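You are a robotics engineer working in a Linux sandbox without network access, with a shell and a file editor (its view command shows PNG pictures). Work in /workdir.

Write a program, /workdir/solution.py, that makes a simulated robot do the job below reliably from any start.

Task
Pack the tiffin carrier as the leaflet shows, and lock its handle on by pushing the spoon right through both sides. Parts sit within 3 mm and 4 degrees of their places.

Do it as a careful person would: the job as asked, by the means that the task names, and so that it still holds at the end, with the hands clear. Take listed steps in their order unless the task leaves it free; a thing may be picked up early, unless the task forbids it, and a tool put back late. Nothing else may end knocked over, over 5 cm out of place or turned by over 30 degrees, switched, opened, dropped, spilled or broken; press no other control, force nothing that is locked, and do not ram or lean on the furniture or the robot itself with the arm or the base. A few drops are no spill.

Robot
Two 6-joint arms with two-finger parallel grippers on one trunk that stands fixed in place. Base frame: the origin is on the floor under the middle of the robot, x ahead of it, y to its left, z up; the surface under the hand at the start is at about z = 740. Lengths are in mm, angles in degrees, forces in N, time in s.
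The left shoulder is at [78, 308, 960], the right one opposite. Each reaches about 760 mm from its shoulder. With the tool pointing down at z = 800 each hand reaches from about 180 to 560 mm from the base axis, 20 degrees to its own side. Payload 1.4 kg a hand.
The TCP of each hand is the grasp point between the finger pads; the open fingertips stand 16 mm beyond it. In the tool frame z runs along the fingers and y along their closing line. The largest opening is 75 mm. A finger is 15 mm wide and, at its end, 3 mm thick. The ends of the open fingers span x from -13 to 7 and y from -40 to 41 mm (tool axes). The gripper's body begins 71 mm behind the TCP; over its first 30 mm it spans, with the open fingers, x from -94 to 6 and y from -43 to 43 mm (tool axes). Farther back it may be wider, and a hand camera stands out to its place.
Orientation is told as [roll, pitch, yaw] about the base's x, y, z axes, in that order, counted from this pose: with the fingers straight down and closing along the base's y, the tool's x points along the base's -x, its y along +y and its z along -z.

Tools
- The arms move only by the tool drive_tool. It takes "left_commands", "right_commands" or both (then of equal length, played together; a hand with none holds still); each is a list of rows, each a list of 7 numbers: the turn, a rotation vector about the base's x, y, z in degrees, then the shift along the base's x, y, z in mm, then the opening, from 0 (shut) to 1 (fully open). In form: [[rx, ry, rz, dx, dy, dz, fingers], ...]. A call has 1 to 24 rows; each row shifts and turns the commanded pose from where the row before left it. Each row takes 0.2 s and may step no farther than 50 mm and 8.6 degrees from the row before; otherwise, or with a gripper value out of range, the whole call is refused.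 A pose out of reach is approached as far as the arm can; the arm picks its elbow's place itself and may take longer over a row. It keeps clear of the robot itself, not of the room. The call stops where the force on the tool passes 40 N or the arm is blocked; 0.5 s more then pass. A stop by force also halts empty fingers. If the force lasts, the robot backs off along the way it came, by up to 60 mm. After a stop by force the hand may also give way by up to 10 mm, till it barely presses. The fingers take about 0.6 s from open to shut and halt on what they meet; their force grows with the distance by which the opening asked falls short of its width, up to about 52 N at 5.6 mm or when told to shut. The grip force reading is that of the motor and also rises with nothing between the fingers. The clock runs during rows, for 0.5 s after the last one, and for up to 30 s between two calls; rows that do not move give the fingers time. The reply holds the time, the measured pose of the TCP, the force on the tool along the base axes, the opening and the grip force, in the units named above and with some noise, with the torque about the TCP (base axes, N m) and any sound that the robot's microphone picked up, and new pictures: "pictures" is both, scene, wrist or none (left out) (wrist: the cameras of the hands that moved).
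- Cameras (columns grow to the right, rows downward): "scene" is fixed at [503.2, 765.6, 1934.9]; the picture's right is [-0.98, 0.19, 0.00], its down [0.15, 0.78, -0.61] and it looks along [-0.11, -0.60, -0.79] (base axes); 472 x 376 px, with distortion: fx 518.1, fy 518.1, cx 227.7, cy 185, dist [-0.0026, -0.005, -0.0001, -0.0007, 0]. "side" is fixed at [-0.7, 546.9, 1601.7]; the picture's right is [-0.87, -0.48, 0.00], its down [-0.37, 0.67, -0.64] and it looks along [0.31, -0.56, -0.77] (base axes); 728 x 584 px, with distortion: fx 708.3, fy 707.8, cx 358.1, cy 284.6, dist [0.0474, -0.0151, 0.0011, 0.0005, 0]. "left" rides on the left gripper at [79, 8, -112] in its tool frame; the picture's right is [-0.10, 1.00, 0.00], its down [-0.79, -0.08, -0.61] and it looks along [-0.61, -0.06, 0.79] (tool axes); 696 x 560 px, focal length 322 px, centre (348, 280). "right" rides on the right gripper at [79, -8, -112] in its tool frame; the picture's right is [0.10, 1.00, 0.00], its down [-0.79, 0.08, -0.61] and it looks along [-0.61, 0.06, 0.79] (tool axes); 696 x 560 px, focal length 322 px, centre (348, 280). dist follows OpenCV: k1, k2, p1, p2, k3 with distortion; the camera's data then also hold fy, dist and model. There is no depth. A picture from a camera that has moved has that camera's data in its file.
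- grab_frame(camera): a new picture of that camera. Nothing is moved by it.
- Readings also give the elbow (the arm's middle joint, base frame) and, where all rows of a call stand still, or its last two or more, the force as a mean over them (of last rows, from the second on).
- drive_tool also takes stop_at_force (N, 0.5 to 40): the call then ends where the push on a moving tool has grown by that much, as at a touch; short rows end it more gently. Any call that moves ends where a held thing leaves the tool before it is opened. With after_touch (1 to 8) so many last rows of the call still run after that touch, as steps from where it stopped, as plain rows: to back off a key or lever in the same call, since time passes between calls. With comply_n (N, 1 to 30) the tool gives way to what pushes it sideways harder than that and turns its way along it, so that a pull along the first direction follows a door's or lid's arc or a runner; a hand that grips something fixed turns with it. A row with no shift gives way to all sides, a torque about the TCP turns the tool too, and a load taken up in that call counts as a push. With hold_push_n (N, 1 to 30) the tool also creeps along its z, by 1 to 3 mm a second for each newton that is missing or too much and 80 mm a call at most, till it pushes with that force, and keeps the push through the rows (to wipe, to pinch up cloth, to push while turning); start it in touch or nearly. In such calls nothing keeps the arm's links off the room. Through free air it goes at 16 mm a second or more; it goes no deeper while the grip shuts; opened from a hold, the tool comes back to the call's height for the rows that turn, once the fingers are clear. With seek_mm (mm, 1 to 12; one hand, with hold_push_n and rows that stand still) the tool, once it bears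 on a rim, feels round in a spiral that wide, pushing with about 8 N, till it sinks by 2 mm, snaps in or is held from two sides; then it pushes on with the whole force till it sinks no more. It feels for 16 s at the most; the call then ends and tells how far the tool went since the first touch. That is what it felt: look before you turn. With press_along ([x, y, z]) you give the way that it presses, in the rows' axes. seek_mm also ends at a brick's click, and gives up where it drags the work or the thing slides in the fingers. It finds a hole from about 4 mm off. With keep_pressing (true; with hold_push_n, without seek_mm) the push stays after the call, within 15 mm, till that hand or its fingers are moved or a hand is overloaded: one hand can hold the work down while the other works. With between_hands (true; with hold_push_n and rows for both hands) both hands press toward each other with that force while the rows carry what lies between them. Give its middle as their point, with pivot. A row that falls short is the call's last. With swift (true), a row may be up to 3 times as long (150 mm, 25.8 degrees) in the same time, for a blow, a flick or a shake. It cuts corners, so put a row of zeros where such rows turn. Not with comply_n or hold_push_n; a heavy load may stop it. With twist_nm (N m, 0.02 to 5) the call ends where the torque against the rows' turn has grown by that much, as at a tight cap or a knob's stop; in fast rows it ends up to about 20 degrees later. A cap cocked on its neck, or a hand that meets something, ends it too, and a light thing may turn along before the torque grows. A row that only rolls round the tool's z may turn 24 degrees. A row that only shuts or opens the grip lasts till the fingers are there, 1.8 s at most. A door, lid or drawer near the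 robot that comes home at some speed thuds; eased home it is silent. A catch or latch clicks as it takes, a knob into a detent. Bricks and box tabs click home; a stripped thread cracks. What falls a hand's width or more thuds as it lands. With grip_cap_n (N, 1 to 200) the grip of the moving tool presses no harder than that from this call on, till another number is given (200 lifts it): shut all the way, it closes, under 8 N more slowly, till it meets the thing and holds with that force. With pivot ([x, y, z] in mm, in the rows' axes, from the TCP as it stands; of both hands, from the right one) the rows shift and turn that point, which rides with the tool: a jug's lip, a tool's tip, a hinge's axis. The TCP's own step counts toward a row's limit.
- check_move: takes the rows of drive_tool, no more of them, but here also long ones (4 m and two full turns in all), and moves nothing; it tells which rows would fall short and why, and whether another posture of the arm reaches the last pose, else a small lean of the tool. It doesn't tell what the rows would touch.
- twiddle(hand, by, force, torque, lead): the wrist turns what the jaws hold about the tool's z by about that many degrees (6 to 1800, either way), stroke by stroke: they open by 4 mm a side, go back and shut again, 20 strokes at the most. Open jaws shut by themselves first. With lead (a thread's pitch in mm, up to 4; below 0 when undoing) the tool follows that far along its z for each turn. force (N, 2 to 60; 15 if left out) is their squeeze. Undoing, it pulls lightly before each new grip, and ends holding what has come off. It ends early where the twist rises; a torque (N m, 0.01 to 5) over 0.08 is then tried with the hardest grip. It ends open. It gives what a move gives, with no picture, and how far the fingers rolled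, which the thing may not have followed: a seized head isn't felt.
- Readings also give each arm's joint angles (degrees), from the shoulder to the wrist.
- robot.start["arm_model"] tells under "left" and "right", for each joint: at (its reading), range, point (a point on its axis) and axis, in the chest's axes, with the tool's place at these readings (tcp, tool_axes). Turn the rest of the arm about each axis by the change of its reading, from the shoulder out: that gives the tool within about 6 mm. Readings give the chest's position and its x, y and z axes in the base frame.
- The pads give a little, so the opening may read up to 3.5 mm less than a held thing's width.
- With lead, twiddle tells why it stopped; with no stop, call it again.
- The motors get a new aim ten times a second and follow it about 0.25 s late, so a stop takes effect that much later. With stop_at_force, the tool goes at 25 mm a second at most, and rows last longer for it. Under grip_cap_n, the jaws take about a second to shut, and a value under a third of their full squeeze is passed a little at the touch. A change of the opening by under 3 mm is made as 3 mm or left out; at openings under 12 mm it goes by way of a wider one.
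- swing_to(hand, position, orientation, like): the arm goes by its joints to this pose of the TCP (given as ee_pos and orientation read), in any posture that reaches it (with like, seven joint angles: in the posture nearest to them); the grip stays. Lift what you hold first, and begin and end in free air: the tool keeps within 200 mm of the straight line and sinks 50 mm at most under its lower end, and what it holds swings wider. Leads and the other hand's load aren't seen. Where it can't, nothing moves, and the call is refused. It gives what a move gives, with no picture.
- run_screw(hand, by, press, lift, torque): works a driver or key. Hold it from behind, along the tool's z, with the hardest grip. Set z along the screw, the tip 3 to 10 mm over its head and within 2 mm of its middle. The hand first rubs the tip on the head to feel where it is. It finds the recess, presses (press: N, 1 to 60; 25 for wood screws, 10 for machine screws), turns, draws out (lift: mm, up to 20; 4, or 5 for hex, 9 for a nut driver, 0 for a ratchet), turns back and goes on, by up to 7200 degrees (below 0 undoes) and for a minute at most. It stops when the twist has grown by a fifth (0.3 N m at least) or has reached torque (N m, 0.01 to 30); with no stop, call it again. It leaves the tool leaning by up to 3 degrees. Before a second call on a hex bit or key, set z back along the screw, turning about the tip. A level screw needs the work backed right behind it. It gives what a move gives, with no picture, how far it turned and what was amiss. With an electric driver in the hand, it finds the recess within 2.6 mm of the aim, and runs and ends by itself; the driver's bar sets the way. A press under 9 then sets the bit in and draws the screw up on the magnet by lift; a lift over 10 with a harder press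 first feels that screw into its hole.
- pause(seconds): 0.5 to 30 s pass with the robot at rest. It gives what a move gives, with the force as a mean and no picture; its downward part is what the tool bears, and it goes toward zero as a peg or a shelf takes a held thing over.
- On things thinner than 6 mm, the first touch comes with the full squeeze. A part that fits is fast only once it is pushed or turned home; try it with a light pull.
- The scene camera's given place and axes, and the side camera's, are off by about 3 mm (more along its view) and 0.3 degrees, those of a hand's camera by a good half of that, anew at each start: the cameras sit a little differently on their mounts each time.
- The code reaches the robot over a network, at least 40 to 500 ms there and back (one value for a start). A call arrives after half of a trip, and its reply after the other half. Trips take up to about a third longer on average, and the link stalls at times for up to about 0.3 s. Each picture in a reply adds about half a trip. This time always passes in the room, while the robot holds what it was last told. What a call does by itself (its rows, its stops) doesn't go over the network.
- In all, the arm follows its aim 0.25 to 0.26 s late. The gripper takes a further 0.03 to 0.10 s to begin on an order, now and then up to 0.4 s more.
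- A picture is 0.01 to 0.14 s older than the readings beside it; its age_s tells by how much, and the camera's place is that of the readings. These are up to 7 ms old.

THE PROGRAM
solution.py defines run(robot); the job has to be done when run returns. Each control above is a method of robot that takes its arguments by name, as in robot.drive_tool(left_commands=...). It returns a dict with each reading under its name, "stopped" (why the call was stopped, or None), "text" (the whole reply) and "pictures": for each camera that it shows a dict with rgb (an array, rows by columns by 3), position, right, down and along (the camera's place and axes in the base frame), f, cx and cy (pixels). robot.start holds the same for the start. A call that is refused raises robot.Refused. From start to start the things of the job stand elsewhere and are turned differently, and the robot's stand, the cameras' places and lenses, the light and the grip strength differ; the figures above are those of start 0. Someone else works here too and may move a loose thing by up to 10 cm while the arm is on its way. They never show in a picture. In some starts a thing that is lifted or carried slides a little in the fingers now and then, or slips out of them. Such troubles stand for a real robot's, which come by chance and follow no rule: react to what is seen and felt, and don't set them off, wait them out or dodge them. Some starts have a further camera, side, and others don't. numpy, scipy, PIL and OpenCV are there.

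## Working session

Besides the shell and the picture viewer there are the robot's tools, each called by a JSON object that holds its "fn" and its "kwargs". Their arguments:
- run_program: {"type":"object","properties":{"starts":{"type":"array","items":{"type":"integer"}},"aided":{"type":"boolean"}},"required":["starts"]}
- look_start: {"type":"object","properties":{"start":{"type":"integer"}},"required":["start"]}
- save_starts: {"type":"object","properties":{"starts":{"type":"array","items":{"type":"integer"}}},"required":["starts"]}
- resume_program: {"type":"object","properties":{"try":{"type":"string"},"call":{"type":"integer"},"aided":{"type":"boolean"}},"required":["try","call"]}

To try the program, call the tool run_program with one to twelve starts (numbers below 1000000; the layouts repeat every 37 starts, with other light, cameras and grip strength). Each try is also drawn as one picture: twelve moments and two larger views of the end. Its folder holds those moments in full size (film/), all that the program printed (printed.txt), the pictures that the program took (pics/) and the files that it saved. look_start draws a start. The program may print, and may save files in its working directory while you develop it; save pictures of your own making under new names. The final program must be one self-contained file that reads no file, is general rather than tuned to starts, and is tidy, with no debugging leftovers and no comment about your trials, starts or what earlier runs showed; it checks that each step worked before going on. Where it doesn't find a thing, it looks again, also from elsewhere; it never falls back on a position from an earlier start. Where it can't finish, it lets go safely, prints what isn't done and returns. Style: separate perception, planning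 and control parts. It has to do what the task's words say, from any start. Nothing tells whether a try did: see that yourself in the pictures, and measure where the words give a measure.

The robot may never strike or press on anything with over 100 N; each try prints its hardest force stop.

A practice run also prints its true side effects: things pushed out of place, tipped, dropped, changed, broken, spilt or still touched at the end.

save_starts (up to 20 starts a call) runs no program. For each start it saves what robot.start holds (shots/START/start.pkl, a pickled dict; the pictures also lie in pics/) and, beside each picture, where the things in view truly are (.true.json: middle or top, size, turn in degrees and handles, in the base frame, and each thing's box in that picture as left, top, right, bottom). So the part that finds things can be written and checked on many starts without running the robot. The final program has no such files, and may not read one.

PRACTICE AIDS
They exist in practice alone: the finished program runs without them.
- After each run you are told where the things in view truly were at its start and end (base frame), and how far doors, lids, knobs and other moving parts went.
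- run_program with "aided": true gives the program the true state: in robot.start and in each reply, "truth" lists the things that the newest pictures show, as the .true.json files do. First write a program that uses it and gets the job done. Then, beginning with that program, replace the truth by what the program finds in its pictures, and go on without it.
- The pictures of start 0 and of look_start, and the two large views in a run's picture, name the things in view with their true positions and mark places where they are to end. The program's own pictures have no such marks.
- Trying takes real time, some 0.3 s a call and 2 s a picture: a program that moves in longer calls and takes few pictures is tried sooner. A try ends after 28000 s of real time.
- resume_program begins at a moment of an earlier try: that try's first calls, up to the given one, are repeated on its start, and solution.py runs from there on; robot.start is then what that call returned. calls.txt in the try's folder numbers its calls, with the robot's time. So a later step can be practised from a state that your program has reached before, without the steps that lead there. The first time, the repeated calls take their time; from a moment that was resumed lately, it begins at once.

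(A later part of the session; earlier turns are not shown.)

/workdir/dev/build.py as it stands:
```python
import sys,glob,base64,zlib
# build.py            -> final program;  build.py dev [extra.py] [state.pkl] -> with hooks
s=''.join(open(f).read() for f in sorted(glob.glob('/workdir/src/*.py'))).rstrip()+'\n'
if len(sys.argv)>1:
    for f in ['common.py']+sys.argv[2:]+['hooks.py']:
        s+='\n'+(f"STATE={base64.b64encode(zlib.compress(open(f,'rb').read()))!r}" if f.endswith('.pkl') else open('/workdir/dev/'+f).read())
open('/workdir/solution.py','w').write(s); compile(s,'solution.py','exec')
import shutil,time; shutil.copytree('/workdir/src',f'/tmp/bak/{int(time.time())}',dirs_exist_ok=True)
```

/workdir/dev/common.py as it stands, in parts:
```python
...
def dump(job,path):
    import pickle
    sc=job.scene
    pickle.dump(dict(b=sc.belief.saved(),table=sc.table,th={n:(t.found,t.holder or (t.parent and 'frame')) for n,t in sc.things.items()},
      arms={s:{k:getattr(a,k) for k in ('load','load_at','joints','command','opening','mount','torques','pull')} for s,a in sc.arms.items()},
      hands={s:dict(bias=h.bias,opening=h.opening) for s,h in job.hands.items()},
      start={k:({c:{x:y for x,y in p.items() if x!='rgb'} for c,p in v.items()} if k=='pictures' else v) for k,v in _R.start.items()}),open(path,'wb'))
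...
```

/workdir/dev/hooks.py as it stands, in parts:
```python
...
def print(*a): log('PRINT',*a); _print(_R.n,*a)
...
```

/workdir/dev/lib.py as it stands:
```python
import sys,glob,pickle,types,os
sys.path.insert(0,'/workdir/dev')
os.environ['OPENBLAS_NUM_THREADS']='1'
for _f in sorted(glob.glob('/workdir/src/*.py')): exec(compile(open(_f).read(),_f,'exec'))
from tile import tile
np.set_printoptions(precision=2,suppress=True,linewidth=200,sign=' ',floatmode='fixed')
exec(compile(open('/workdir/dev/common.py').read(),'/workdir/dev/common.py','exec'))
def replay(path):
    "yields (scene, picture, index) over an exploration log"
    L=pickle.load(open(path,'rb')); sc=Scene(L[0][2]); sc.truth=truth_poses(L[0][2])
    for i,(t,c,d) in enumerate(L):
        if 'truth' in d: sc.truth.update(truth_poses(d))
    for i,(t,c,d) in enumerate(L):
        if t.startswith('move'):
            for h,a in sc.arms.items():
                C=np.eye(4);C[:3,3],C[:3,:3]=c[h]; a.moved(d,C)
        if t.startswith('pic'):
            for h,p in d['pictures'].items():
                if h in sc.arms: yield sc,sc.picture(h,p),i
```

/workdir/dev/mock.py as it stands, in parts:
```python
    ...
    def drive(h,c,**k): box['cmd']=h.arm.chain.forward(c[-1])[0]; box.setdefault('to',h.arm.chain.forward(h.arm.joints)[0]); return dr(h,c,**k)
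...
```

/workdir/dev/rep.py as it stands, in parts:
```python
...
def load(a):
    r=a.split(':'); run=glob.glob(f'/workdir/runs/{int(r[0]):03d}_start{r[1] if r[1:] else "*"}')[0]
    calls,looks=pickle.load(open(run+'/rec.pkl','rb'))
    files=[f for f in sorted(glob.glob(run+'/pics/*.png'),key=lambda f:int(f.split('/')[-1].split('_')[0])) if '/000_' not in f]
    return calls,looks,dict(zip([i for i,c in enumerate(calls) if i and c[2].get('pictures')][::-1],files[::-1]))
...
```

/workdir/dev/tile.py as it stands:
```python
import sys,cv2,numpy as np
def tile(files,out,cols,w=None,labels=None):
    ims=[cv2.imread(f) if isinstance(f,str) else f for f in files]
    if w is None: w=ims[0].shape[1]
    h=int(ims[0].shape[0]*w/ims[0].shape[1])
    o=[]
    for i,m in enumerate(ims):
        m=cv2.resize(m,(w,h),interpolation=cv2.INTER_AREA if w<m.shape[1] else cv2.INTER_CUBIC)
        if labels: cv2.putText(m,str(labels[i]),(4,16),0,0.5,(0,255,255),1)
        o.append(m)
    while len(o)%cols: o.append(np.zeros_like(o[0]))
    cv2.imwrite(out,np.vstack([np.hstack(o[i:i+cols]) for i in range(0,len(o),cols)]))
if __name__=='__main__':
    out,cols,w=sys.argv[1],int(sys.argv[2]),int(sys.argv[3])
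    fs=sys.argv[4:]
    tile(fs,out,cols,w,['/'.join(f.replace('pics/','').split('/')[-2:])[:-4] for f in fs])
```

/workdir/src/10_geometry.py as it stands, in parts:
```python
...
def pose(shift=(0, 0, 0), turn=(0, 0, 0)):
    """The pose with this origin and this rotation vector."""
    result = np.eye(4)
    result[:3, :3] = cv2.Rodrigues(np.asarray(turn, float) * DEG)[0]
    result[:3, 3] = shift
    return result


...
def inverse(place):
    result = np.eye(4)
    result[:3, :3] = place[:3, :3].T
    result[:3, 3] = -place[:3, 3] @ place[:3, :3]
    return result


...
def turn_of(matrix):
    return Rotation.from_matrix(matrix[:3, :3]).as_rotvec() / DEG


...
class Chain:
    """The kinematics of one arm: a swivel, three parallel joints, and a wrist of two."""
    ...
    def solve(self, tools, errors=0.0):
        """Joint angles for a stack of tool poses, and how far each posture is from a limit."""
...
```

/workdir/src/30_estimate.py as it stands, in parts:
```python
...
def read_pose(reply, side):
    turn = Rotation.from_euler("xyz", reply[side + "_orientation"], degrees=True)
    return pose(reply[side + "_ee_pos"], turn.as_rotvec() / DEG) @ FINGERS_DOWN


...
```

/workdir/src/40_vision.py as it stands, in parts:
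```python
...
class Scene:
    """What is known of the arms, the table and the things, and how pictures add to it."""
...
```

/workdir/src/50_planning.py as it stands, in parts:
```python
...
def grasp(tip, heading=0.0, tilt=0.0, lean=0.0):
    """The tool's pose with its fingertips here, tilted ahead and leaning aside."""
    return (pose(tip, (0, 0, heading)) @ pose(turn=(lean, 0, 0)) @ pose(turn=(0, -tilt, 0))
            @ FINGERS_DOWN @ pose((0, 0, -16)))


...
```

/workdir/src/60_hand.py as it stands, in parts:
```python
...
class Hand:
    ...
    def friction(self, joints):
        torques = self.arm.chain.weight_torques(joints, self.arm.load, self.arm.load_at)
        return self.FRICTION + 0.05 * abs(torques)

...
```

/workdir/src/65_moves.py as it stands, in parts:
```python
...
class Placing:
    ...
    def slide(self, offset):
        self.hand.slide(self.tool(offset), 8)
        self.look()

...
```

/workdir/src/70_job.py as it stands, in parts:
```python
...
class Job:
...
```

```bash
cd /workdir && W=150 dev/lg 17:5 64 80
```

```text
 64 slide l [405 32 982] err [0.7 2 0.2] [-0.2 0.3 0.4] F [0.8 0.1 -2]
 65 look l bean 88 empt 71 pick 84 curd 42 fram 54 rest 87 spoo 75 leaf 83
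 65 STAND [401 -28] -116 [11.5] None cpu 0
 65 PLAN rice tin right 38 direct yaw 155 tilt 40 way [0 -70 86] cpu 0.5
 66 travel l [269 330 1001] err [-2.9 2 2.1] [0 0.2 -0] F [-0.1 -2 -1.3]
 67 travel r [318 189 830] err [1.8 1.3 4.4] [0.5 -0.2 0.1] F [-0.4 -2.4 1]
 68 look r rice 40 bean 59 hand? 23
 68 rice t est [-193.6 -127.2 21.8] tilt 0.1 true [-194.9 -127.3 22] tilt 0 z [0 44] fr [420 -24] -116
 69 slide r [320 201 799] err [1.5 -0.1 1.9] [-0.1 -0.1 0.3] F [-2.6 -4.1 1.3]
 70 look r rice 55 hand? 22
 70 rice t est [-193.6 -127.2 21.8] tilt 0.1 true [-194.9 -127.3 22] tilt 0 z [0 44] fr [420 -24] -116
 71 slide r [322 208 778] err [3.6 1.8 5] [0.3 -0.4 0.3] F [-0.7 -4.2 0.6]
 72 look r rice 53 hand? 25
 72 rice t est [-193.6 -127.2 21.8] tilt 0.1 true [-194.9 -127.3 22] tilt 0 z [0 44] fr [420 -24] -116
 73 rattle [-23 7 -40 -82 -47 -7] [3.3 4 3.6]
 74 rattle [-1 -8 -45 -32 21 2] [2.5 3.2 4]
 75 rattle [-6 -65 15 30 3 -41] [0.8 -0.3 4.8]
 76 rattle [16 -48 19 -54 16 1] [0.1 2.6 4.6]
 77 slide r [319 199 816] err [0.6 0.1 1.5] [0 0.1 -0] F [2 4.1 -1.5]
 77 PRINT Trying again: something holds the right hand back.
 78 travel r [259 -300 1001] err [1 -0.6 0.9] [0.2 -0.7 0.3] F [-2.2 1.5 -1.8]
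 79 travel l [255 120 1000] err [-2.1 -3.2 3.6] [-0.2 0.4 0.3] F [-3.3 3.3 -4.1]
 80 look l lid 80 rice 86 spin 90 bean 87 empt 76 pick 88 curd 30 fram 61 leaf 90
 80 search handle 1 0.00 [550 259 740] 21 ('handle' [568 265 774] -158 0 [740 809])
```

```bash
cd /workdir && W=130 dev/lg 17:4 163 182 | sed -E 's/ fr \[.*//'; echo; W=130 dev/lg 17:4 68 76 | sed -E 's/ fr \[.*//'; echo;  W=130 dev/lg 17:21 196 211 | sed -E 's/ fr \[.*//'
```

```text
163 look r empt 44 bean 34 fram 68 lid 76 hand 51 leaf 67
163 empty est [0.1 -1.5 147.2] tilt 0 true [-0.1 -1 147] tilt 0 z [125 169]
164 slide r [337 -30 907] err [-1.2 -1.1 -0.8] [-0.2 0.3 -0.2] F [-0.4 -0.2 1.2]
165 look r empt 39 bean 34 fram 72 lid 77
165 empty est [0.1 -1.5 147.2] tilt 0 true [-0.1 -1 147] tilt 0 z [125 169]
166 rattle [-25 3 7 12 -15 -15] [0.2 -1.4 -0.5]
167 rattle [21 -20 7 17 20 23] [-1.5 0 0.9]
168 rattle [3 -8 9 -5 7 -9] [-0.1 -0.1 0.1]
168 ease r [337 -30 907] err [-0.1 -0.1 0.1] [-0 -0.1 0.1] F [-3.3 -3.2 -1.3]
169 fingers r 0 -> 3.2 58
169 PLAN empty tin right 12 direct yaw 180 tilt 20 way [0 -70 16] cpu 0.1
170 slide r [338 -31 916] err [0.8 1.4 0.6] [0.1 -0.3 0.4] F [-0.4 1.4 -1.9]
171 look r empt 63 bean 40 fram 71 lid 77 leaf 59
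171 empty est [-0.9 -0.2 156.7] tilt 0.5 true [-1 0.1 156] tilt 0 z [134 178]
172 rattle [-9 7 5 -18 21 2] [1.2 -0.6 -0.6]
173 rattle [15 14 0 -15 -10 -1] [-0.5 1.3 -0.8]
174 rattle [-2 11 -16 -9 -2 -11] [0.9 0.7 0.1]
175 rattle [-2 3 2 2 0 25] [-0.3 -0.3 -0.3]
175 ease r [338 -30 915] err [-0.3 -0.3 -0.3] [-0.1 0.1 -0.3] F [0.9 1.5 -1.3]
176 rattle [11 -55 -7 20 -41 -16] [-1.4 1.4 3.8]
177 fingers r 17 -> 17.3 0
178 slide r [338 -38 955] err [-1.2 0.2 1.7] [-0.1 0.3 0.2] F [-0.2 1.4 -1.9]
179 look r empt 58 bean 36 fram 69 lid 77 hand 37 leaf 65
181 travel r [395 -47 940] err [1.7 -3.7 0.5] [0 0.4 -0.5] F [5.8 2.9 2]
182 look r empt 67 fram 69 pick 84 curd 85 rest 71 spoo 64 leaf 92
182 empty est [0.9 -1 148.9] tilt 2.6 true [0.9 -1.1 149] tilt 3 z [123 174]
182 SITS True [0.7 -0.9 0.9] empty est [0.4 -0.9 147.9] tilt 0.6 true [0.9 -1.1 149] tilt 3 z [123 174]
182 DONE empty tin t 412.1
182 PLAN pickle cup left 31 direct yaw 5 tilt 36 way [0 0 50] cpu 0.3

 68 slide r [335 -40 839] err [0.8 3 2.2] [0.5 -0.4 0.2] F [-2.1 -2.8 -1]
 69 look r spin 78 rice 55 fram 70
 69 spinac est [-2.2 0.8 80.9] tilt 0.8 true [-2 1 81] tilt 1 z [58 103]
 70 rattle [3 -26 48 -68 9 -14] [0.4 0.4 -0.4]
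 70 ease r [335 -40 837] err [0.4 0.4 -0.4] [0.3 -0.3 0.2] F [1.2 2.2 -3.6]
 71 rattle [19 -60 -57 137 24 36] [-1.4 -0.3 6.5]
 72 fingers r 17 -> 17.3 0.1
 73 slide r [333 -40 881] err [0.4 -0.5 1.8] [-0.2 0.3 -0] F [0 0.2 -1.8]
 74 look r spin 45 fram 68 lid 62 bean 83 hand 46
 75 travel r [311 -37 920] err [-2 0.1 -0.9] [-0.2 0.5 -0.1] F [2.7 2.1 1.9]
 76 look r lid 55 spin 67 rice 65 fram 55 empt 77 bean 79 rest 67 hand 49 spoo 65 leaf 74
 76 spinac est [0.8 -1.4 71.2] tilt 4.3 true [0.1 -1 71] tilt 4 z [43 98]
 76 SITS False [1.8 -2.6 2.3] spinac est [0.8 -1.4 71.2] tilt 4.3 true [0.1 -1 71] tilt 4 z [43 98]
 76 PLAN spinach tin left 32 direct yaw 340 tilt 10 way [0 -70 16] cpu 0.4

196 look r pick 53 empt 66 bean 58 rice 48 fram 59 lid 55 hand 45 spoo 81 leaf 84
196 pickle est [23.7 3.2 193.8] tilt 0.3 true [24 2.6 194] tilt 1 z [180 207]
197 rattle [-38 25 -95 68 -13 -33] [2.2 -1.7 2.6]
198 rattle [-27 -11 7 1 19 -29] [1.1 -2.4 0.4]
199 rattle [-55 5 -19 8 -38 19] [1.7 -2.2 0.5]
200 rattle [-1 -15 38 -25 -15 -28] [-0.4 -0.1 -0.6]
200 ease r [418 -98 950] err [-0.4 -0.1 -0.6] [0.1 0 0.3] F [-6.6 -3.1 -3.8]
201 slide r [418 -98 909] err [-0.7 0.5 0.9] [-0.1 -0 0.2] F [0.3 0.3 0.9]
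202 look r empt 52 bean 49 rice 36 fram 60 lid 74 hand 50 spoo 80 leaf 95
202 pickle est [23.1 -0.2 152.2] tilt 0.1 true [23.6 -0.2 152] tilt 0 z [139 166]
203 rattle [11 9 -13 18 10 -9] [-0.3 0.2 -0]
203 ease r [417 -98 907] err [-0.3 0.2 -0] [-0.2 0.1 0.2] F [0 0.4 -0.5]
204 rattle [11 -30 -38 5 2 7] [1.3 1.6 3.7]
205 fingers r 50 -> 50.1 0.1
206 slide r [415 -99 947] err [-1 -0 -1] [-0.1 0 -0.1] F [-0.9 0 -2.1]
207 look r pick 31 empt 60 bean 32 rice 48 fram 61 lid 48 hand 47 spoo 81 leaf 89
208 travel r [403 -70 939] err [-0 -0.9 -1] [-0.2 -0.1 -0.4] F [-0.9 -0.6 -0.2]
209 look r pick 29 empt 71 fram 62 lid 79 hand 62 spoo 75 leaf 96
209 pickle est [23.2 -4.8 144.1] tilt 4.4 true [21.6 0.9 145] tilt 0 z [132 158]
209 PRINT Trying again: the pickle cup is not where it was.
209 PLAN pickle cup right 35 direct yaw 180 tilt 6 way [0 0 50] cpu 0.2
210 travel r [410 -95 957] err [-1.6 1.3 -0.7] [-0.2 0.1 0.5] F [4.2 2.6 1.4]
211 look r pick 12 empt 59 bean 30 rice 41 fram 61 lid 35 spoo 75 leaf 82
211 pickle est [23.3 -4.8 144.1] tilt 4.4 true [21.6 0.9 145] tilt 0 z [132 158]
211 PRINT Trying again: the pickle cup is not where it was.
211 PLAN pickle cup right 35 direct yaw 180 tilt 6 way [0 0 50] cpu 0.2
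```

```bash
cd /workdir/dev && cat > rat.py <<'E'
from rp import *
def data(r,side='right'):
    q=r.split(':'); run=f"/workdir/runs/{int(q[0]):03d}_start{q[1]}"
    calls,_=pickle.load(open(run+'/rec.pkl','rb')); EV,_=pickle.load(open(run+'/ev.pkl','rb')); sc=Scene(calls[0][2]); rows=[]; arm=sc.arms[side]; last=None
    for n,o,name,a,k in EV:
        if name=='read' and o[1]==side:
            R=np.array(calls[n][1][side+'_commands']); j=arm.chain.solve(read_pose(calls[n][2],side)[None])[0][0]
            rat=len(R)==11 and np.linalg.norm(R[3,3:6]+R[4,3:6])<.5*np.linalg.norm(R[3,3:6])
            rows.append(dict(n=n,rat=rat,j=j,c=a[0],load=a[1],j0=last,raw=np.array(calls[n][2][side+'_joint angles'])[Chain.JOINTS],t=calls[n][2]['time'])); last=j
    return rows
if __name__=='__main__':
  for r in sys.argv[1:]:
    D=data(r); P=[(a,b) for a,b in zip(D,D[1:]) if a['rat'] and b['rat'] and a['load']==b['load'] and b['n']==a['n']+1]
    dj=np.array([b['j']-a['j'] for a,b in P]); dc=np.array([b['c']-a['c'] for a,b in P])
    g=(dj*dc).sum(0)/(dc*dc).sum(0)
    print(r,len(P),'gain',g,'dc',dc.std(0),'d(e)',1.48*np.median(abs(dj-dc),0),'dt',np.percentile([b['t']-a['t'] for a,b in P],[0,50,100]))
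E
python3 rat.py 17:21 17:5 17:4 17:17; sed -n 1,60p fric.py | cut -c1-200 | head -40
```

```text
17:21 37 gain [ 1.23  0.94  1.62  1.45  1.42  1.47] dc [ 0.17  0.18  0.20  0.27  0.14  0.12] d(e) [ 0.15  0.16  0.20  0.31  0.22  0.16] dt [ 2.90  3.00  3.10]
17:5 15 gain [ 1.04  0.54  1.28  1.49  1.52  1.73] dc [ 0.10  0.18  0.22  0.30  0.13  0.14] d(e) [ 0.08  0.27  0.37  0.58  0.24  0.23] dt [ 3.00  3.10  3.30]
17:4 11 gain [ 1.55  0.82  1.32  1.44  1.66  2.06] dc [ 0.11  0.12  0.14  0.22  0.10  0.11] d(e) [ 0.05  0.16  0.15  0.13  0.02  0.14] dt [ 3.10  3.10  3.10]
17:17 83 gain [ 1.46  1.45  1.03  1.16  1.45  1.48] dc [ 0.13  0.12  0.22  0.27  0.11  0.11] d(e) [ 0.11  0.14  0.14  0.23  0.10  0.13] dt [ 2.80  2.90  3.10]
from lib import *
def series(run):
    calls,looks=pickle.load(open(run+'/rec.pkl','rb')); st=calls[0][2]; sc=Scene(st)
    C={s:read_pose(st,s) for s in sc.arms}; Q={s:sc.arms[s].joints for s in sc.arms}; out=[]
    for i,(k,kw,d) in enumerate(calls):
        if k!='drive_tool': continue
        for s,a in sc.arms.items():
            rows=kw.get(s+'_commands')
            if not rows: continue
            cs=[C[s]]
            for r in rows:
                T=pose(turn=r[:3])@C[s]; T[:3,3]=C[s][:3,3]+r[3:6]; C[s]=T; cs.append(T)
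            cs=a.chain.solve(np.array(cs))[0]; q=a.chain.solve(read_pose(d,s)[None])[0][0]
            tool,p,ax=a.chain.forward(q); F=np.array(d[s+'_contact_force']); M=np.array(d[s+'_torque'])
            tau=np.array([ax[j]@(M+np.cross(tool[:3,3]-p[j],F)/1000) for j in range(6)])
            out.append(dict(n=i,side=s,cs=cs,q=q,q0=Q[s],tau=tau,g=a.chain.weight_torques(q),w=d[s+'_gripper_width'],chain=a.chain,stopped=d['stopped'])); Q[s]=q
    return out
if __name__=='__main__':
    S=series(sys.argv[1])
    E=np.array([o['q']-o['cs'][-1] for o in S]); T=np.array([o['tau'] for o in S])
    print('deg/Nm',[np.polyfit(E[:,j],T[:,j],1)[0].round(3)**-1 for j in range(6)],[np.corrcoef(E[:,j],T[:,j])[0,1].round(2) for j in range(6)])
    for o,e in zip(S,E): print(o['n'],o['side'][0],len(o['cs'])-1,o['w'],'dq',o['q']-o['q0'],'e',e,'g',o['g'][1:4].round(1))
```

```bash
cd /workdir && cat > dev/x4.py <<'E'
def run(robot):
    job=Job(robot); h=job.hands['right']; a=h.arm; out={}
    h.slide(grasp((400,-150,1000),20,25),30); q=a.joints.copy(); F=h.friction(q); S=np.array([1,1,-1,1,1,1]); rnd=np.random.default_rng(1)
    def go(k,cs): h.drive(list(cs)); out.setdefault(k,[]).append(np.r_[a.command-q,a.joints-q])
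    def rat(amp,rep=1): return np.outer(np.r_[np.repeat(amp*np.resize([1,-1],len(amp)),rep),0],S*F)
    for i in range(6): go('same',q+h.RATTLE*F)
    for v in [*np.arange(.15,1.3,.15),*np.arange(.45,-1.3,-.15),*np.arange(-.45,1.0,.15)]: go('stair',[q+v*S])
    for i in range(2): go('creep',[a.command]*20)
    for k,R in dict(std=h.RATTLE*F,long=rat(np.linspace(2.2,.6,20)),slow=rat(np.linspace(1.5,.6,10),2),big=rat(np.linspace(3,1,10))).items():
        for i in range(6): go(k,q+rnd.normal(0,.4,6)+R)
    out['F']=F; pickle.dump(out,open('x4.pkl','wb'))
E
python3 dev/build.py dev x4.py && timeout 100 python3 dev/mock.py 21
```

```text
21 cpu0 sim138 p0  
```

{"fn": "run_program", "kwargs": {"starts": [21,17], "aided": true}}

```text
start 21: the program ran to its end; ended at 156 s after 63 calls; force stops 0; side effects: none; picture: runs/018_start21/film.png
truly, at the start (base frame, mm): tiffin frame middle [438.0, -68.0, 846.0], turned -85.0 degrees; rice tin middle [343.0, 180.0, 762.0], turned -118.0 degrees; spinach tin middle [299.0, -205.0, 762.0], turned 179.0 degrees; bean tin middle [520.0, 89.0, 762.0], turned 105.0 degrees; empty tin middle [443.0, -308.0, 762.0], turned 15.0 degrees; curd cup middle [317.0, -305.0, 753.0], turned -2.0 degrees; pickle cup middle [266.0, -379.0, 753.0], turned 92.0 degrees; tiffin lid middle [277.0, -15.0, 753.0], turned 50.0 degrees; tiffin handle middle [536.0, 217.0, 774.0], turned 19.0 degrees; locking spoon middle [556.0, -127.0, 760.0], turned -90.0 degrees; spoon rest middle [556.0, -114.0, 750.0], turned -90.0 degrees
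truly, at the end (base frame, mm): tiffin frame middle [438.0, -68.0, 846.0], turned -85.0 degrees; rice tin middle [343.0, 180.0, 762.0], turned -118.0 degrees; spinach tin middle [299.0, -205.0, 762.0], turned 179.0 degrees; bean tin middle [520.0, 89.0, 762.0], turned 105.0 degrees; empty tin middle [443.0, -308.0, 762.0], turned 15.0 degrees; curd cup middle [317.0, -305.0, 753.0], turned -2.0 degrees; pickle cup middle [266.0, -379.0, 753.0], turned 92.0 degrees; tiffin lid middle [277.0, -15.0, 753.0], turned 50.0 degrees; tiffin handle middle [536.0, 217.0, 774.0], turned 19.0 degrees; locking spoon middle [556.0, -127.0, 760.0], turned -90.0 degrees; spoon rest middle [556.0, -114.0, 750.0], turned -90.0 degrees; tiffin leaflet middle [716.0, -76.0, 873.0], turned -93.0 degrees

start 17: the program ran to its end; ended at 151 s after 63 calls; force stops 0; side effects: none; picture: runs/018_start17/film.png
truly, at the start (base frame, mm): tiffin frame middle [398.0, -142.0, 846.0], turned 99.0 degrees; rice tin middle [242.0, 148.0, 762.0], turned -91.0 degrees; spinach tin middle [238.0, -213.0, 762.0], turned 154.0 degrees; bean tin middle [485.0, 54.0, 762.0], turned -7.0 degrees; empty tin middle [409.0, -286.0, 762.0], turned -96.0 degrees; curd cup middle [530.0, -421.0, 753.0], turned 15.0 degrees; pickle cup middle [335.0, -465.0, 753.0], turned 49.0 degrees; tiffin lid middle [249.0, -65.0, 753.0], turned -92.0 degrees; tiffin handle middle [365.0, 75.0, 774.0], turned -106.0 degrees; locking spoon middle [510.0, -230.0, 760.0], turned -90.0 degrees; spoon rest middle [510.0, -218.0, 750.0], turned -90.0 degrees; tiffin leaflet middle [672.0, -82.0, 873.0], turned -90.0 degrees
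truly, at the end (base frame, mm): tiffin frame middle [398.0, -142.0, 846.0], turned 99.0 degrees; rice tin middle [242.0, 148.0, 762.0], turned -91.0 degrees; spinach tin middle [238.0, -213.0, 762.0], turned 154.0 degrees; bean tin middle [485.0, 54.0, 762.0], turned -7.0 degrees; empty tin middle [409.0, -286.0, 762.0], turned -96.0 degrees; curd cup middle [530.0, -421.0, 753.0], turned 15.0 degrees; pickle cup middle [335.0, -465.0, 753.0], turned 49.0 degrees; tiffin lid middle [249.0, -65.0, 753.0], turned -92.0 degrees; tiffin handle middle [365.0, 75.0, 774.0], turned -106.0 degrees; locking spoon middle [510.0, -230.0, 760.0], turned -90.0 degrees; spoon rest middle [510.0, -218.0, 750.0], turned -90.0 degrees; tiffin leaflet middle [672.0, -82.0, 873.0], turned -90.0 degrees
```

```bash
cd /workdir && python3 - <<'E'
import pickle,numpy as np
np.set_printoptions(precision=2,suppress=True,linewidth=200,sign=' ',floatmode='fixed')
I=lambda a:' '.join(f'{v:4.0f}' for v in a*100)
O=[pickle.load(open(f'runs/018_start{s}/x4.pkl','rb')) for s in (21,17)]
print('F',O[0]['F'])
for k in ('same','std','long','slow','big'):
    for o in O:
        A=np.array(o[k]); e=A[:,6:]-A[:,:6]; print(k,'mean',I(e.mean(0)),' sd',I(e.std(0)))
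S=np.array([1,1,-1,1,1,1])
for a,b in zip(O[0]['stair']+O[0]['creep'],O[1]['stair']+O[1]['creep']): print(I(a[:1]),'|',I(a[6:]*S),'|',I(b[6:]*S))
E
```

```text
F [ 0.28  0.75  0.65  0.60  0.50  0.40]
same mean   -1   12   20  -17  -19   -8  sd    9   10   18    5   13    7
same mean  -24   20   -0   -2  -11  -15  sd   11   13   16    9   10    5
std mean   -7   -1   44  -17  -16   -4  sd   11   12   10   11   12   12
std mean  -24   23    2    2   -8  -25  sd   11   10   16   20   17   10
long mean    3    1   29  -21  -17   -2  sd   11   10   11   10    8    6
long mean  -26   28  -17    8  -20  -25  sd    7    7   11   15    7    4
slow mean  -15    1   27  -12  -16  -14  sd    5   13   21   17    8   11
slow mean  -30   42  -30   18  -21  -26  sd    8   13   17   14    7    3
big mean   -8   -2   30  -12  -21  -18  sd   12    8   12   11    8    9
big mean  -25   40  -36   17  -19  -25  sd    8   10    7   10   13    8
  15 |   20   13  -16  -29   -5    9 |  -16   38   19    1   -3  -22
  30 |   12   22   -7  -20  -20    2 |  -11   38   14   -4   -1  -18
  45 |   19   17    0   12   -8    9 |    5   44   28   34   14   -3
  60 |   22   18    1   13   -2   21 |   16   42   30   38    5   -2
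  75 |   24   19    3   13   -1   22 |   16   42   30   38    5   -2
  90 |   38   19    0   11   10   44 |   32   47   40   54    6   22
 105 |   49   24    8   15   15   54 |   43   48   39   51    1   32
 120 |   62   65   57   65   48   67 |   52   49   40   52   15   40
  45 |   40   62   58   68   33   56 |   26   37   24   38   13   34
  30 |   29   59   52   65   32   55 |   31   47   35   50   14   38
  15 |   23   54   34   31   25   58 |  -22   46   39   51  -30    9
   0 |   20   54   16   13   26   20 |  -18   46   39   52  -19   13
 -15 |   19   51   13   13   25   19 |  -25   35   22   36  -15   -3
 -30 |   12   50   13   15   22   13 |  -30   44   32   47  -18   -7
 -45 |  -25    3  -53  -37  -13  -21 |  -43   31   11    9  -21  -37
 -60 |  -34    3  -56  -39  -17  -30 |  -44   30    7    7  -22  -39
 -75 |  -58   13  -42  -25  -24  -42 |  -59   34   17   12  -29  -51
 -90 |  -57   11  -44  -26  -23  -41 | -101   27   11   12  -53  -80
-105 |  -88  -12  -55  -75  -54  -70 | -119  -30  -56  -40  -90  -79
-120 |  -89  -23  -64  -83  -54  -71 | -136  -28  -58  -45  -98  -95
 -45 |  -60  -26  -74  -71  -46  -54 | -100  -29  -59  -45  -86  -71
 -30 |  -55  -25  -71  -68  -44  -49 |  -75  -22  -46  -37  -59  -76
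 -15 |  -54  -22  -67  -57  -49  -57 |  -54  -29  -48  -31  -58  -75
   0 |  -50  -22  -64  -55  -47  -54 |  -50  -36  -58  -45  -60  -81
  15 |  -43  -19  -62  -55  -48  -56 |  -24   -6    1    5  -55  -48
  30 |   -4  -19  -57  -19  -13   -3 |  -24   -4    4    5  -55  -48
  45 |   12  -15  -45  -11  -10    3 |  -15   -4    4    5  -51  -40
  60 |   19  -13  -43  -11   -7    9 |  -15   -9   -6   -1  -65  -49
  75 |   35   17   -7    6   -1   41 |   48   21   10   21   31   26
  90 |   34    8  -18   -6   -5   31 |   49   35   14   21   30   27
  90 |   38   13  -10   -3   -4   35 |   49   41   28   29   31   27
  90 |   44   20    7    7   -1   40 |   50   37   26   20   31   27
```

```bash
cd /workdir/dev && python3 - <<'E'
from lib import *
np.set_printoptions(precision=1)
for s in (21,17):
    o=pickle.load(open(f'../runs/018_start{s}/x4.pkl','rb')); calls,_=pickle.load(open(f'../runs/018_start{s}/rec.pkl','rb')); C=read_pose(calls[0][2],'right'); R=[]
    for k,kw,d in calls[1:]:
        for r in kw['right_commands']:
            T=pose(turn=r[:3])@C; T[:3,3]=C[:3,3]+r[3:6]; C=T
        T=read_pose(d,'right'); R.append(np.r_[T[:3,3]-C[:3,3],turn_of(T@inverse(C)),T[:3,3],np.array(d['right_joint angles'])[Chain.JOINTS]])
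    R=np.array(R[1:]); i=0
    for k in ('same','stair','creep','std','long','slow','big'):
        A=R[i:i+len(o[k])]; i+=len(o[k])
        if k in('stair','creep'):
            if s==17:
                for a,c in zip(A,o[k]): print(round(c[0]*100),a[6:9]-R[5,6:9],(10*(a[9:]-R[5,9:])).round().astype(int))
        else: print(k,'sd',(A[:,:6].std(0)*100).round().astype(int))
E
```

```text
same sd [ 47  72  37  11   7  15]
std sd [ 45  44  32  13   8  12]
long sd [ 15  60  24   5   6   6]
slow sd [ 74  21  54   7  11   9]
big sd [ 91  69  46   6  16  18]
same sd [ 48  46  34   7   8   5]
15 [-0.2  0.4  0.1] [ 0  0  0  0 -1  0]
30 [-0.3  0.7 -0.1] [ 1  0  0  0 -1  0]
45 [-1.5  0.9 -0.2] [ 2  0  0  3  1  1]
60 [-2.0  1.8  0.0] [ 4  0  0  3  0  2]
75 [-2.0  1.8  0.0] [ 4  0  0  3  0  2]
90 [-2.7  2.8  0.1] [ 5  1 -2  5  1  3]
105 [-3.0  3.7  0.0] [ 7  1 -2  5  0  5]
120 [-3.1  3.9  0.0] [ 7  1 -2  5  1  5]
45 [-2.5  2.3  0.0] [ 5  1 -1  5  0  4]
30 [-2.6  2.6 -0.1] [ 5  1 -2  5  1  5]
15 [-1.6  0.5  0.1] [ 1  1 -1  4 -2  3]
0 [-1.6  0.4  0.1] [ 0  1 -1  4 -2  3]
-15 [-1.4 -0.2  0.0] [ 0  1 -1  4 -1  1]
-30 [-1.3 -0.5 -0.1] [-1  1 -1  4 -2  1]
-45 [-0.3 -1.1  0.0] [-2 -1  1  1 -2 -2]
-60 [-0.3 -1.2 -0.1] [-2 -1  1  1 -2 -2]
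-75 [ 0.2 -1.9  0.1] [-4 -1  1  1 -3 -3]
-90 [ 0.8 -4.1  0.2] [-8 -1  1  1 -6 -7]
-105 [ 0.1 -4.5  0.6] [-10  -7   8  -5  -9  -6]
-120 [ 0.6 -5.4  0.4] [-11  -7   8  -4 -10  -8]
-45 [-0.3 -3.4  0.4] [-8 -6  7 -4 -9 -6]
-30 [-0.4 -2.6  0.6] [-5 -6  7 -4 -7 -6]
-15 [-1.3 -1.5  0.9] [-4 -6  7 -4 -7 -6]
0 [-1.3 -1.2  0.9] [-3 -7  7 -4 -6 -6]
15 [-1.7  0.6  1.8] [ 0 -4  1  1 -6 -4]
30 [-1.6  0.6  1.8] [-1 -4  1  1 -6 -4]
45 [-1.8  1.1  1.8] [ 0 -4  2  1 -6 -3]
60 [-2.1  1.4  1.6] [ 1 -4  2  1 -6 -2]
75 [-2.8  3.1  0.4] [ 7 -2  1  2  3  4]
90 [-2.6  3.3 -0.2] [ 7  0  0  2  3  4]
90 [-2.4  3.4  0.1] [ 7  0 -1  3  3  4]
90 [-2.2  3.5  0.3] [ 7  1 -1  3  3  4]
std sd [ 33  39  24   7  16   6]
long sd [ 28  33  22   5  12   6]
slow sd [ 23  65  43   8  10   7]
big sd [ 27  23  75   7  18   8]
```

```bash
cd /workdir/dev && python3 view.py 17:21 3 500 207,pick,50 209,pick,50 196,pick,50 && cp ../v/a.png ../v/b.png && python3 view.py 17:17 3 500 209,pick,50 235,curd,50 317,lid,70 && python3 -c "
import cv2,numpy as np
cv2.imwrite('../v/a.png',np.vstack([cv2.imread('../v/b.png'),cv2.imread('../v/a.png')]))"; cd ..; dev/lg 17:17 205 295 'look' | sed -E 's/(bean|rice|spin|lid|hand|spoo|leaf|rest)\?? [0-9]+ ?//g' | tr '\n' ';'
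```

```text
207 look r pick 59 empt 57 fram 59 ;209 look r pick 69 empt 75 fram 62 ;211 look r curd 37 ;213 look r curd 33 ;215 look r curd 38 ;221 look r curd 38 ;223 look r curd 43 empt 50 fram 56 ;225 look r empt 47 fram 71 ;233 look r empt 38 fram 63 ;235 look r curd 57 pick 72 empt 43 fram 62 ;237 look r curd 72 empt 40 fram 63 ;239 look r curd 60 empt 29 fram 60 ;241 look r curd 73 empt 51 fram 62 ;245 look r empt 50 fram 67 ;251 look r empt 39 fram 63 ;253 look r curd 56 pick 77 empt 47 fram 62 ;255 look r curd 76 empt 43 fram 61 ;257 look r empt 27 fram 65 ;259 look r curd 56 empt 51 fram 69 ;266 look r empt 48 fram 67 ;273 look r empt 41 fram 60 ;275 look r curd 76 pick 84 empt 22 fram 55 ;277 look r curd 68 empt 32 fram 67 ;279 look r curd 73 empt 31 fram 70 ;282 look r curd 58 empt 55 fram 74 ;286 look r empt 56 fram 73 ;292 look r curd 75 empt 39 fram 66 ;294 look r curd 58 pick 74 empt 68 fram 62 ;
```

View /workdir/v/a.png

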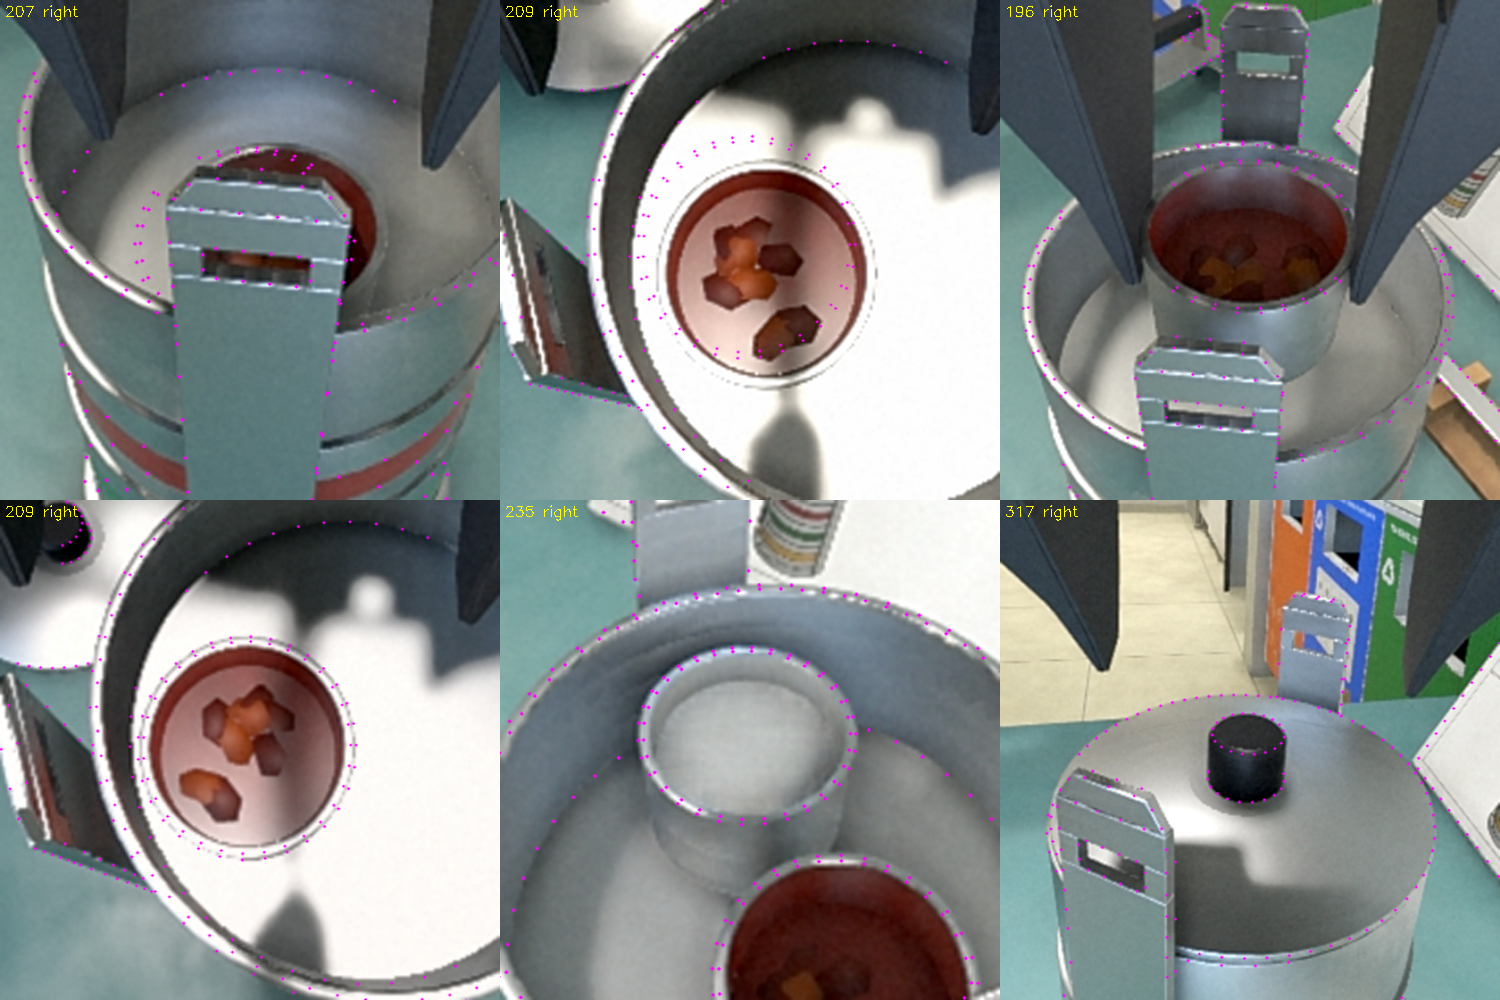

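```bash
cd /workdir && cat > dev/lq <<'E'
#!/bin/bash
# terse log: lq RUN:start from to [grep]
W=400 /workdir/dev/lg "$@" | grep -v ' ease ' | sed -E 's/ fr \[[-0-9 ]*\] -?[0-9]*//; s/(bean|rice|spin|leaf|rest)\?? [0-9]+( |$)//g; s/ (slide|travel) (.) \[[-0-9 ]*\] err (\[[^]]*\]) \[[^]]*\]/ \1 \2\3/; s/ F \[[-0-9. ]*\]//; s/rattle \[[-0-9 ]*\]/R/; s/ z \[[-0-9 ]*\]//; s/^ *[0-9]+ [a-z ]{3,7} est/ e/; s/ tilt / t/g; s/ cpu.*//; s/^ +//' | tr '\n' ' ' | sed -E 's/ ([0-9]+ (look|PRINT|PLAN|SITS|TEXT|DONE))/\n\1/g'; echo
E
chmod +x dev/lq; dev/lq 17:17 336 481 | sed -E 's/[0-9]+ R (\[[^]]*\] )([0-9]+ R \[[^]]*\] )*[0-9]+ R/RR/'
```

```text
336 look r lid 56 fram 66 hand 49  e [-1.3 0.8 177.6] t0.6 true [-1.2 1.6 177] t0
336 SITS True [-1.5 0.8 0.5] lid est [-1.4 0.8 177.5] t0.1 true [-1.2 1.6 177] t0
336 DONE lid t 616
336 PLAN handle right 22 direct yaw 180 t40 way [0 0 42] 337 travel r[-1 0.7 -1.9]
338 look r hand 57  e [-121.4 -120.3 34.9] t0.1 true [-121.2 -119 34] t0 yaw 20.7/20 339 slide r[0.7 -1.7 -2.3]
340 look r hand 57  e [-121.4 -120.3 34.9] t0.1 true [-121.2 -119 34] t0 yaw 20.7/20 RR [0.7 0.1 -1] 343 slide r[0 -0.2 1.1]
344 look r hand 55  e [-121.4 -120.3 34.9] t0.1 true [-121.2 -119 34] t0 yaw 20.7/20 RR [-0 0.3 -0.1] 347 fingers r 0 -> 15.5 50 348 slide r[0.9 1.5 4.1]
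349 look r hand 65  e [-124.4 -120.3 65.5] t0.7 true [-125 -120.5 65] t1 yaw 9.7/9
349 PLAN handle right 14 direct yaw 180 t40 way [0 0 42] 350 travel r[0.5 -0.9 3.7]
351 look r lid 66 hand 73  e [0.2 1.7 260.8] t0.8 true [-1.2 1.6 260] t1 yaw -0.5/-1 RR [-0.1 0.2 0.1] 354 slide r[-1.3 0.3 -1.2]
355 look r lid 65 hand 74  e [1.5 0 250.2] t0.1 true [0.8 0.6 249] t0 yaw -0.3/0 RR [0.5 1.2 0.2]
360 look r lid 69 hand 75  e [-1.3 0.1 250.8] t0.5 true [-2.2 -0.4 250] t1 yaw 0.1/0 RR [0.7 1.2 8.5]
364 look r lid 68 hand 71  e [-1.7 1 249.1] t1.6 true [-2.6 1.8 248] t2 yaw -0.1/0 RR [-0.7 0.2 -1.2]
369 look r lid 70 hand 75  e [1.7 -1.1 249.1] t0.3 true [0.6 -0.8 248] t0 yaw -0.1/0 RR [1.1 0.5 -0]
373 look r lid 71 hand 74  e [0.6 0.7 240.5] t0.2 true [-0.6 0.8 239] t0 yaw 0/0 374 slide r[-0.1 0.5 -0.9]
375 look r lid 74 hand 67  e [0.5 0.7 219.8] t0.3 true [-0.6 0.8 219] t0 yaw 0/0 376 R [0.8 0.2 1.6] 377 fingers r 29 -> 29.2 0.1 378 slide r[0.4 0.9 -0.1]
379 look r hand 69 lid 66  380 travel r[1.1 1.1 -2]
381 look r hand 59 lid 56 empt 21 spoo 77  e [-0.9 0.7 215] t0.3 true [-0.6 0.8 214] t0 yaw 0.1/0
381 SITS True [-1 0.8 0] handle est [-0.9 0.7 215] t0.3 true [-0.6 0.8 214] t0 yaw 0.1/0
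381 DONE handle t 704.6
381 PLAN spoon right 25 direct yaw 0 t25 way [150 0 0] 382 travel r[-0.3 1 -2.4]
383 look r spoo 56  e [39.2 177.1 20.2] t0.1 true [40.3 177.6 20] t0 yaw 36.2/36 384 slide r[-1 1.5 -1.4]
385 look r spoo 64  e [39.2 177.1 20.2] t0.1 true [40.3 177.6 20] t0 yaw 36.2/36 386 slide r[-0.8 -0.2 -2.3]
387 look r spoo 64 e [39.2 177.1 20.2] t0.1 true [40.3 177.6 20] t0 yaw 36.2/36 RR [0 -1.7 -1.1] 392 fingers r 0 -> 29.2 49.7 393 slide r[1.8 0.3 2.7]
394 look r spoo 51  e [39.6 179.5 48.9] t0.5 true [39.7 178.4 49] t0 yaw 36/36
394 PLAN spoon right 16 direct yaw 0 t25 way [150 0 0] 395 travel r[-1.1 0.6 0.1]
396 look r hand 63 fram 63 spoo 49  e [168.4 -0.7 194.3] t0.7 true [168.2 -0.2 194] t0 yaw -0.4/0 397 slide r[-1.7 1.7 -0.3]
398 look r hand 55 fram 62 spoo 49  e [157.9 -1 193.8] t0.5 true [158.2 -0 193] t1 yaw 0.3/0 RR [-0.1 -0.5 0]
401 look r hand 68 fram 64 spoo 49  e [159 1.1 193.6] t0.4 true [159.8 1.2 193] t1 yaw -0.1/0 402 slide r[-6.2 -9.3 -3.6]
403 look r hand 62 fram 58 spoo 50  e [151.2 0.6 186.2] t2.4 true [152 1.7 186] t3 yaw -1.3/-1 404 slide r[-0.2 -0.8 0.5]
405 look r hand 59 fram 66 spoo 52  e [159 1.5 194.7] t0.7 true [160.1 2.6 194] t1 yaw -0.2/0 RR [0.2 -0.7 0.1]
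409 look r hand 59 fram 65 spoo 50  e [159.3 0.8 195.1] t0.2 true [160.1 2.6 195] t1 yaw -0.2/0 410 slide r[-5.7 -8.1 -2.7]
411 look r hand 61 fram 69 spoo 51  e [150.6 1.8 189.2] t2.6 true [152.3 3.1 189] t3 yaw -1.2/-1 412 slide r[0.7 -2.4 0.6]
413 look r hand 61 fram 68 spoo 55  e [160 2 194.1] t0.2 true [162.3 2.9 194] t1 yaw -0.3/0 RR [0.1 0.2 -0.5]
418 look r hand 59 fram 67 spoo 54  e [158.6 1.6 191.2] t0.3 true [160.9 3.2 191] t1 yaw -0.2/0 419 slide r[-6.5 -7.7 -3.6]
420 look r hand 54 fram 57 spoo 49  e [150.4 -0.3 184.5] t2.2 true [152.6 0.9 185] t3 yaw -0.8/0 421 slide r[1.2 -1.2 1.6]
422 look r hand 59 fram 70 spoo 54  e [158.9 2.2 195.8] t0.7 true [161.7 3.7 196] t1 yaw -0.4/0 RR [-0.2 -0.4 -0.5]
427 look r hand 65 fram 64 spoo 54  e [159.3 0.6 196.8] t0.1 true [162 1.5 197] t1 yaw -0.1/0 428 slide r[0 0.5 -0.3]
429 look r hand 65 fram 56 spoo 52  e [139.7 0.9 196.6] t0.4 true [142 1.8 197] t2 yaw -0.1/0 430 slide r[0.2 -1.3 -0.6]
431 look r hand 68 fram 61 spoo 47  e [90.8 1.3 192.6] t0.6 true [93.4 2.4 193] t2 yaw -0.1/0 432 slide r[-0.3 -1.4 -0.2]
433 look r hand 66 fram 60 spoo 54  e [46.4 0.7 193] t0.4 true [48.8 0.9 193] t2 yaw -0.2/0 RR [0.5 -1.3 -0.2]
438 look r hand 61 fram 59 spoo 59  e [45.1 0.8 193.2] t0.2 true [47.4 1.1 193] t2 yaw -0.2/0 439 slide r[-4 -6 -0.2]
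440 look r hand 62 fram 55 spoo 63  e [33.8 2.1 191.2] t1.2 true [36.8 2 192] t3 yaw -0.6/0 441 slide r[-0.5 -0.4 -0.1]
442 look r hand 66 fram 62 spoo 57  e [45.2 0.1 193.3] t0.1 true [48 0.3 194] t2 yaw -0.1/0 RR [-1 0.1 -0.1]
447 look r hand 66 fram 59 spoo 59  e [45.2 -0.6 195] t0.1 true [47.2 -0.3 195] t2 yaw -0/0 448 slide r[-4.6 -6 -0.7]
449 look r hand 65 fram 58 spoo 69  e [34 1.7 192.6] t1.3 true [36.8 2 193] t3 yaw -0.7/0 450 slide r[-0.6 0.9 1.2]
451 look r hand 63 fram 58 spoo 63  e [44.1 -0.3 195.1] t0.6 true [45.8 -0.1 195] t2 yaw -0.4/0 RR [-0.1 -0.4 0.5]
455 look r hand 68 fram 62 spoo 60  e [44.8 0.4 192.2] t0.1 true [46.6 0.5 192] t2 yaw 0/0 456 slide r[-4.2 -6.2 -0.1]
457 look r hand 61 fram 52 spoo 57  e [34.1 1.3 189.9] t0.9 true [36 1.5 191] t2 yaw -0.1/0 458 slide r[-0.4 -0.1 0.4]
459 look r hand 60 fram 58 spoo 51  e [44.3 -0.9 194.3] t0.7 true [46.4 -0.9 195] t1 yaw 0/1 RR [-1.6 -0.4 -1.1]
464 look r hand 65 fram 61 spoo 56  e [46.5 -0.1 195] t0.6 true [48.8 0.9 195] t3 yaw -0.1/0 465 slide r[-3.9 -4 -0.8]
466 look r hand 67 fram 53 spoo 73  e [33.3 1.4 194.3] t1.1 true [36 2.1 195] t3 yaw 1.1/1 467 slide r[0.7 -0.5 0.6]
468 look r hand 60 fram 60 spoo 67  e [43.3 0.4 195.1] t0.9 true [45 0.1 195] t2 yaw 0/0 RR [1.5 1.9 0.9]
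473 look r hand 65 fram 63 spoo 61  e [42.1 1 191.1] t0.8 true [44.4 0.9 191] t2 yaw -0/0 474 slide r[-4.5 -6.1 1.1]
475 look r hand 67 fram 56 spoo 54  e [33.9 1.4 188.9] t1 true [35.8 0.7 191] t2 yaw -0.3/0 476 slide r[-0.9 -1.4 -0.5]
477 look r hand 64 fram 59 spoo 55  e [46.1 -0.3 192.8] t0.2 true [48.4 -1.1 194] t1 yaw -0.2/0
477 PRINT Trying again: the spoon does not go into the slot.
477 PLAN spoon right 13 direct yaw 0 t23 way [150 0 0] RR [-0.1 0.3 0.2]
481 look r hand 62 fram 62 spoo 56  e [44.5 0.1 194] t0.4 true [47 -0.9 195] t1 yaw -0.1/0 
```

```bash
cd /workdir && for s in 21 4 17; do W=300 dev/lg 17:$s 0 185 'PLAN|ease|fingers|rattle' | awk '/PLAN/{p=$3" t"$(NF-6)} /rattle/{r=$(NF-2)" "$(NF-1)" "$NF} /fingers/{ if($4==0) printf "%s pick %s", p, r; else print "  down", r}'; done
```

```text
frame t20 pick [0.3 -0.4 0.3]  down [-0.9 -1.9 2.9]
rice t40 pick [1.2 2.6 3.9]  down [-1.9 -0.5 1.1]
spinach t10 pick [-0.1 -0 0.2]  down [-1.8 2.4 0.4]
bean t40 pick [-0 -2.2 -1.1]  down [-1 0.6 1.3]
empty t20 pick [2.2 -0.4 0.5]  down [-0.4 -0.4 1.1]
rice t10 pick [0.7 0.8 -0.7]  down [0.3 0.5 1.3]
spinach t0 pick [-0.1 0.1 -0.4]  down [-1.4 -0.3 6.5]
spinach t10 pick [-0.7 -0.6 -0.1]  down [-0.3 0.6 0.8]
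bean t10 pick [0.9 0.8 -0.1]  down [0.1 0.3 1.1]
empty t20 pick [0.4 -0.1 0]  down [-0.8 0.1 1.2]
empty t20 pick [-0.1 -0.1 0.1]  down [-1.4 1.4 3.8]
frame t20 pick [-0.1 -1.6 0.1]  down [-2 -1.9 1.7]
rice t10 pick [-0.1 0.5 0.8]  down [1.3 -1 0.7]
spinach t10 pick [-0.3 0.2 0.2]  down [0.6 -0.7 1.4]
bean t0 pick [0.3 0.1 -0.4]  down [-0.2 -1 2.9]
empty t20 pick [0.1 0.5 0.9]  down [0.5 0.9 1.6]
pickle t30 pick [-0.2 0.1 -0.4]  down [1.5 -0.9 0.9]
```

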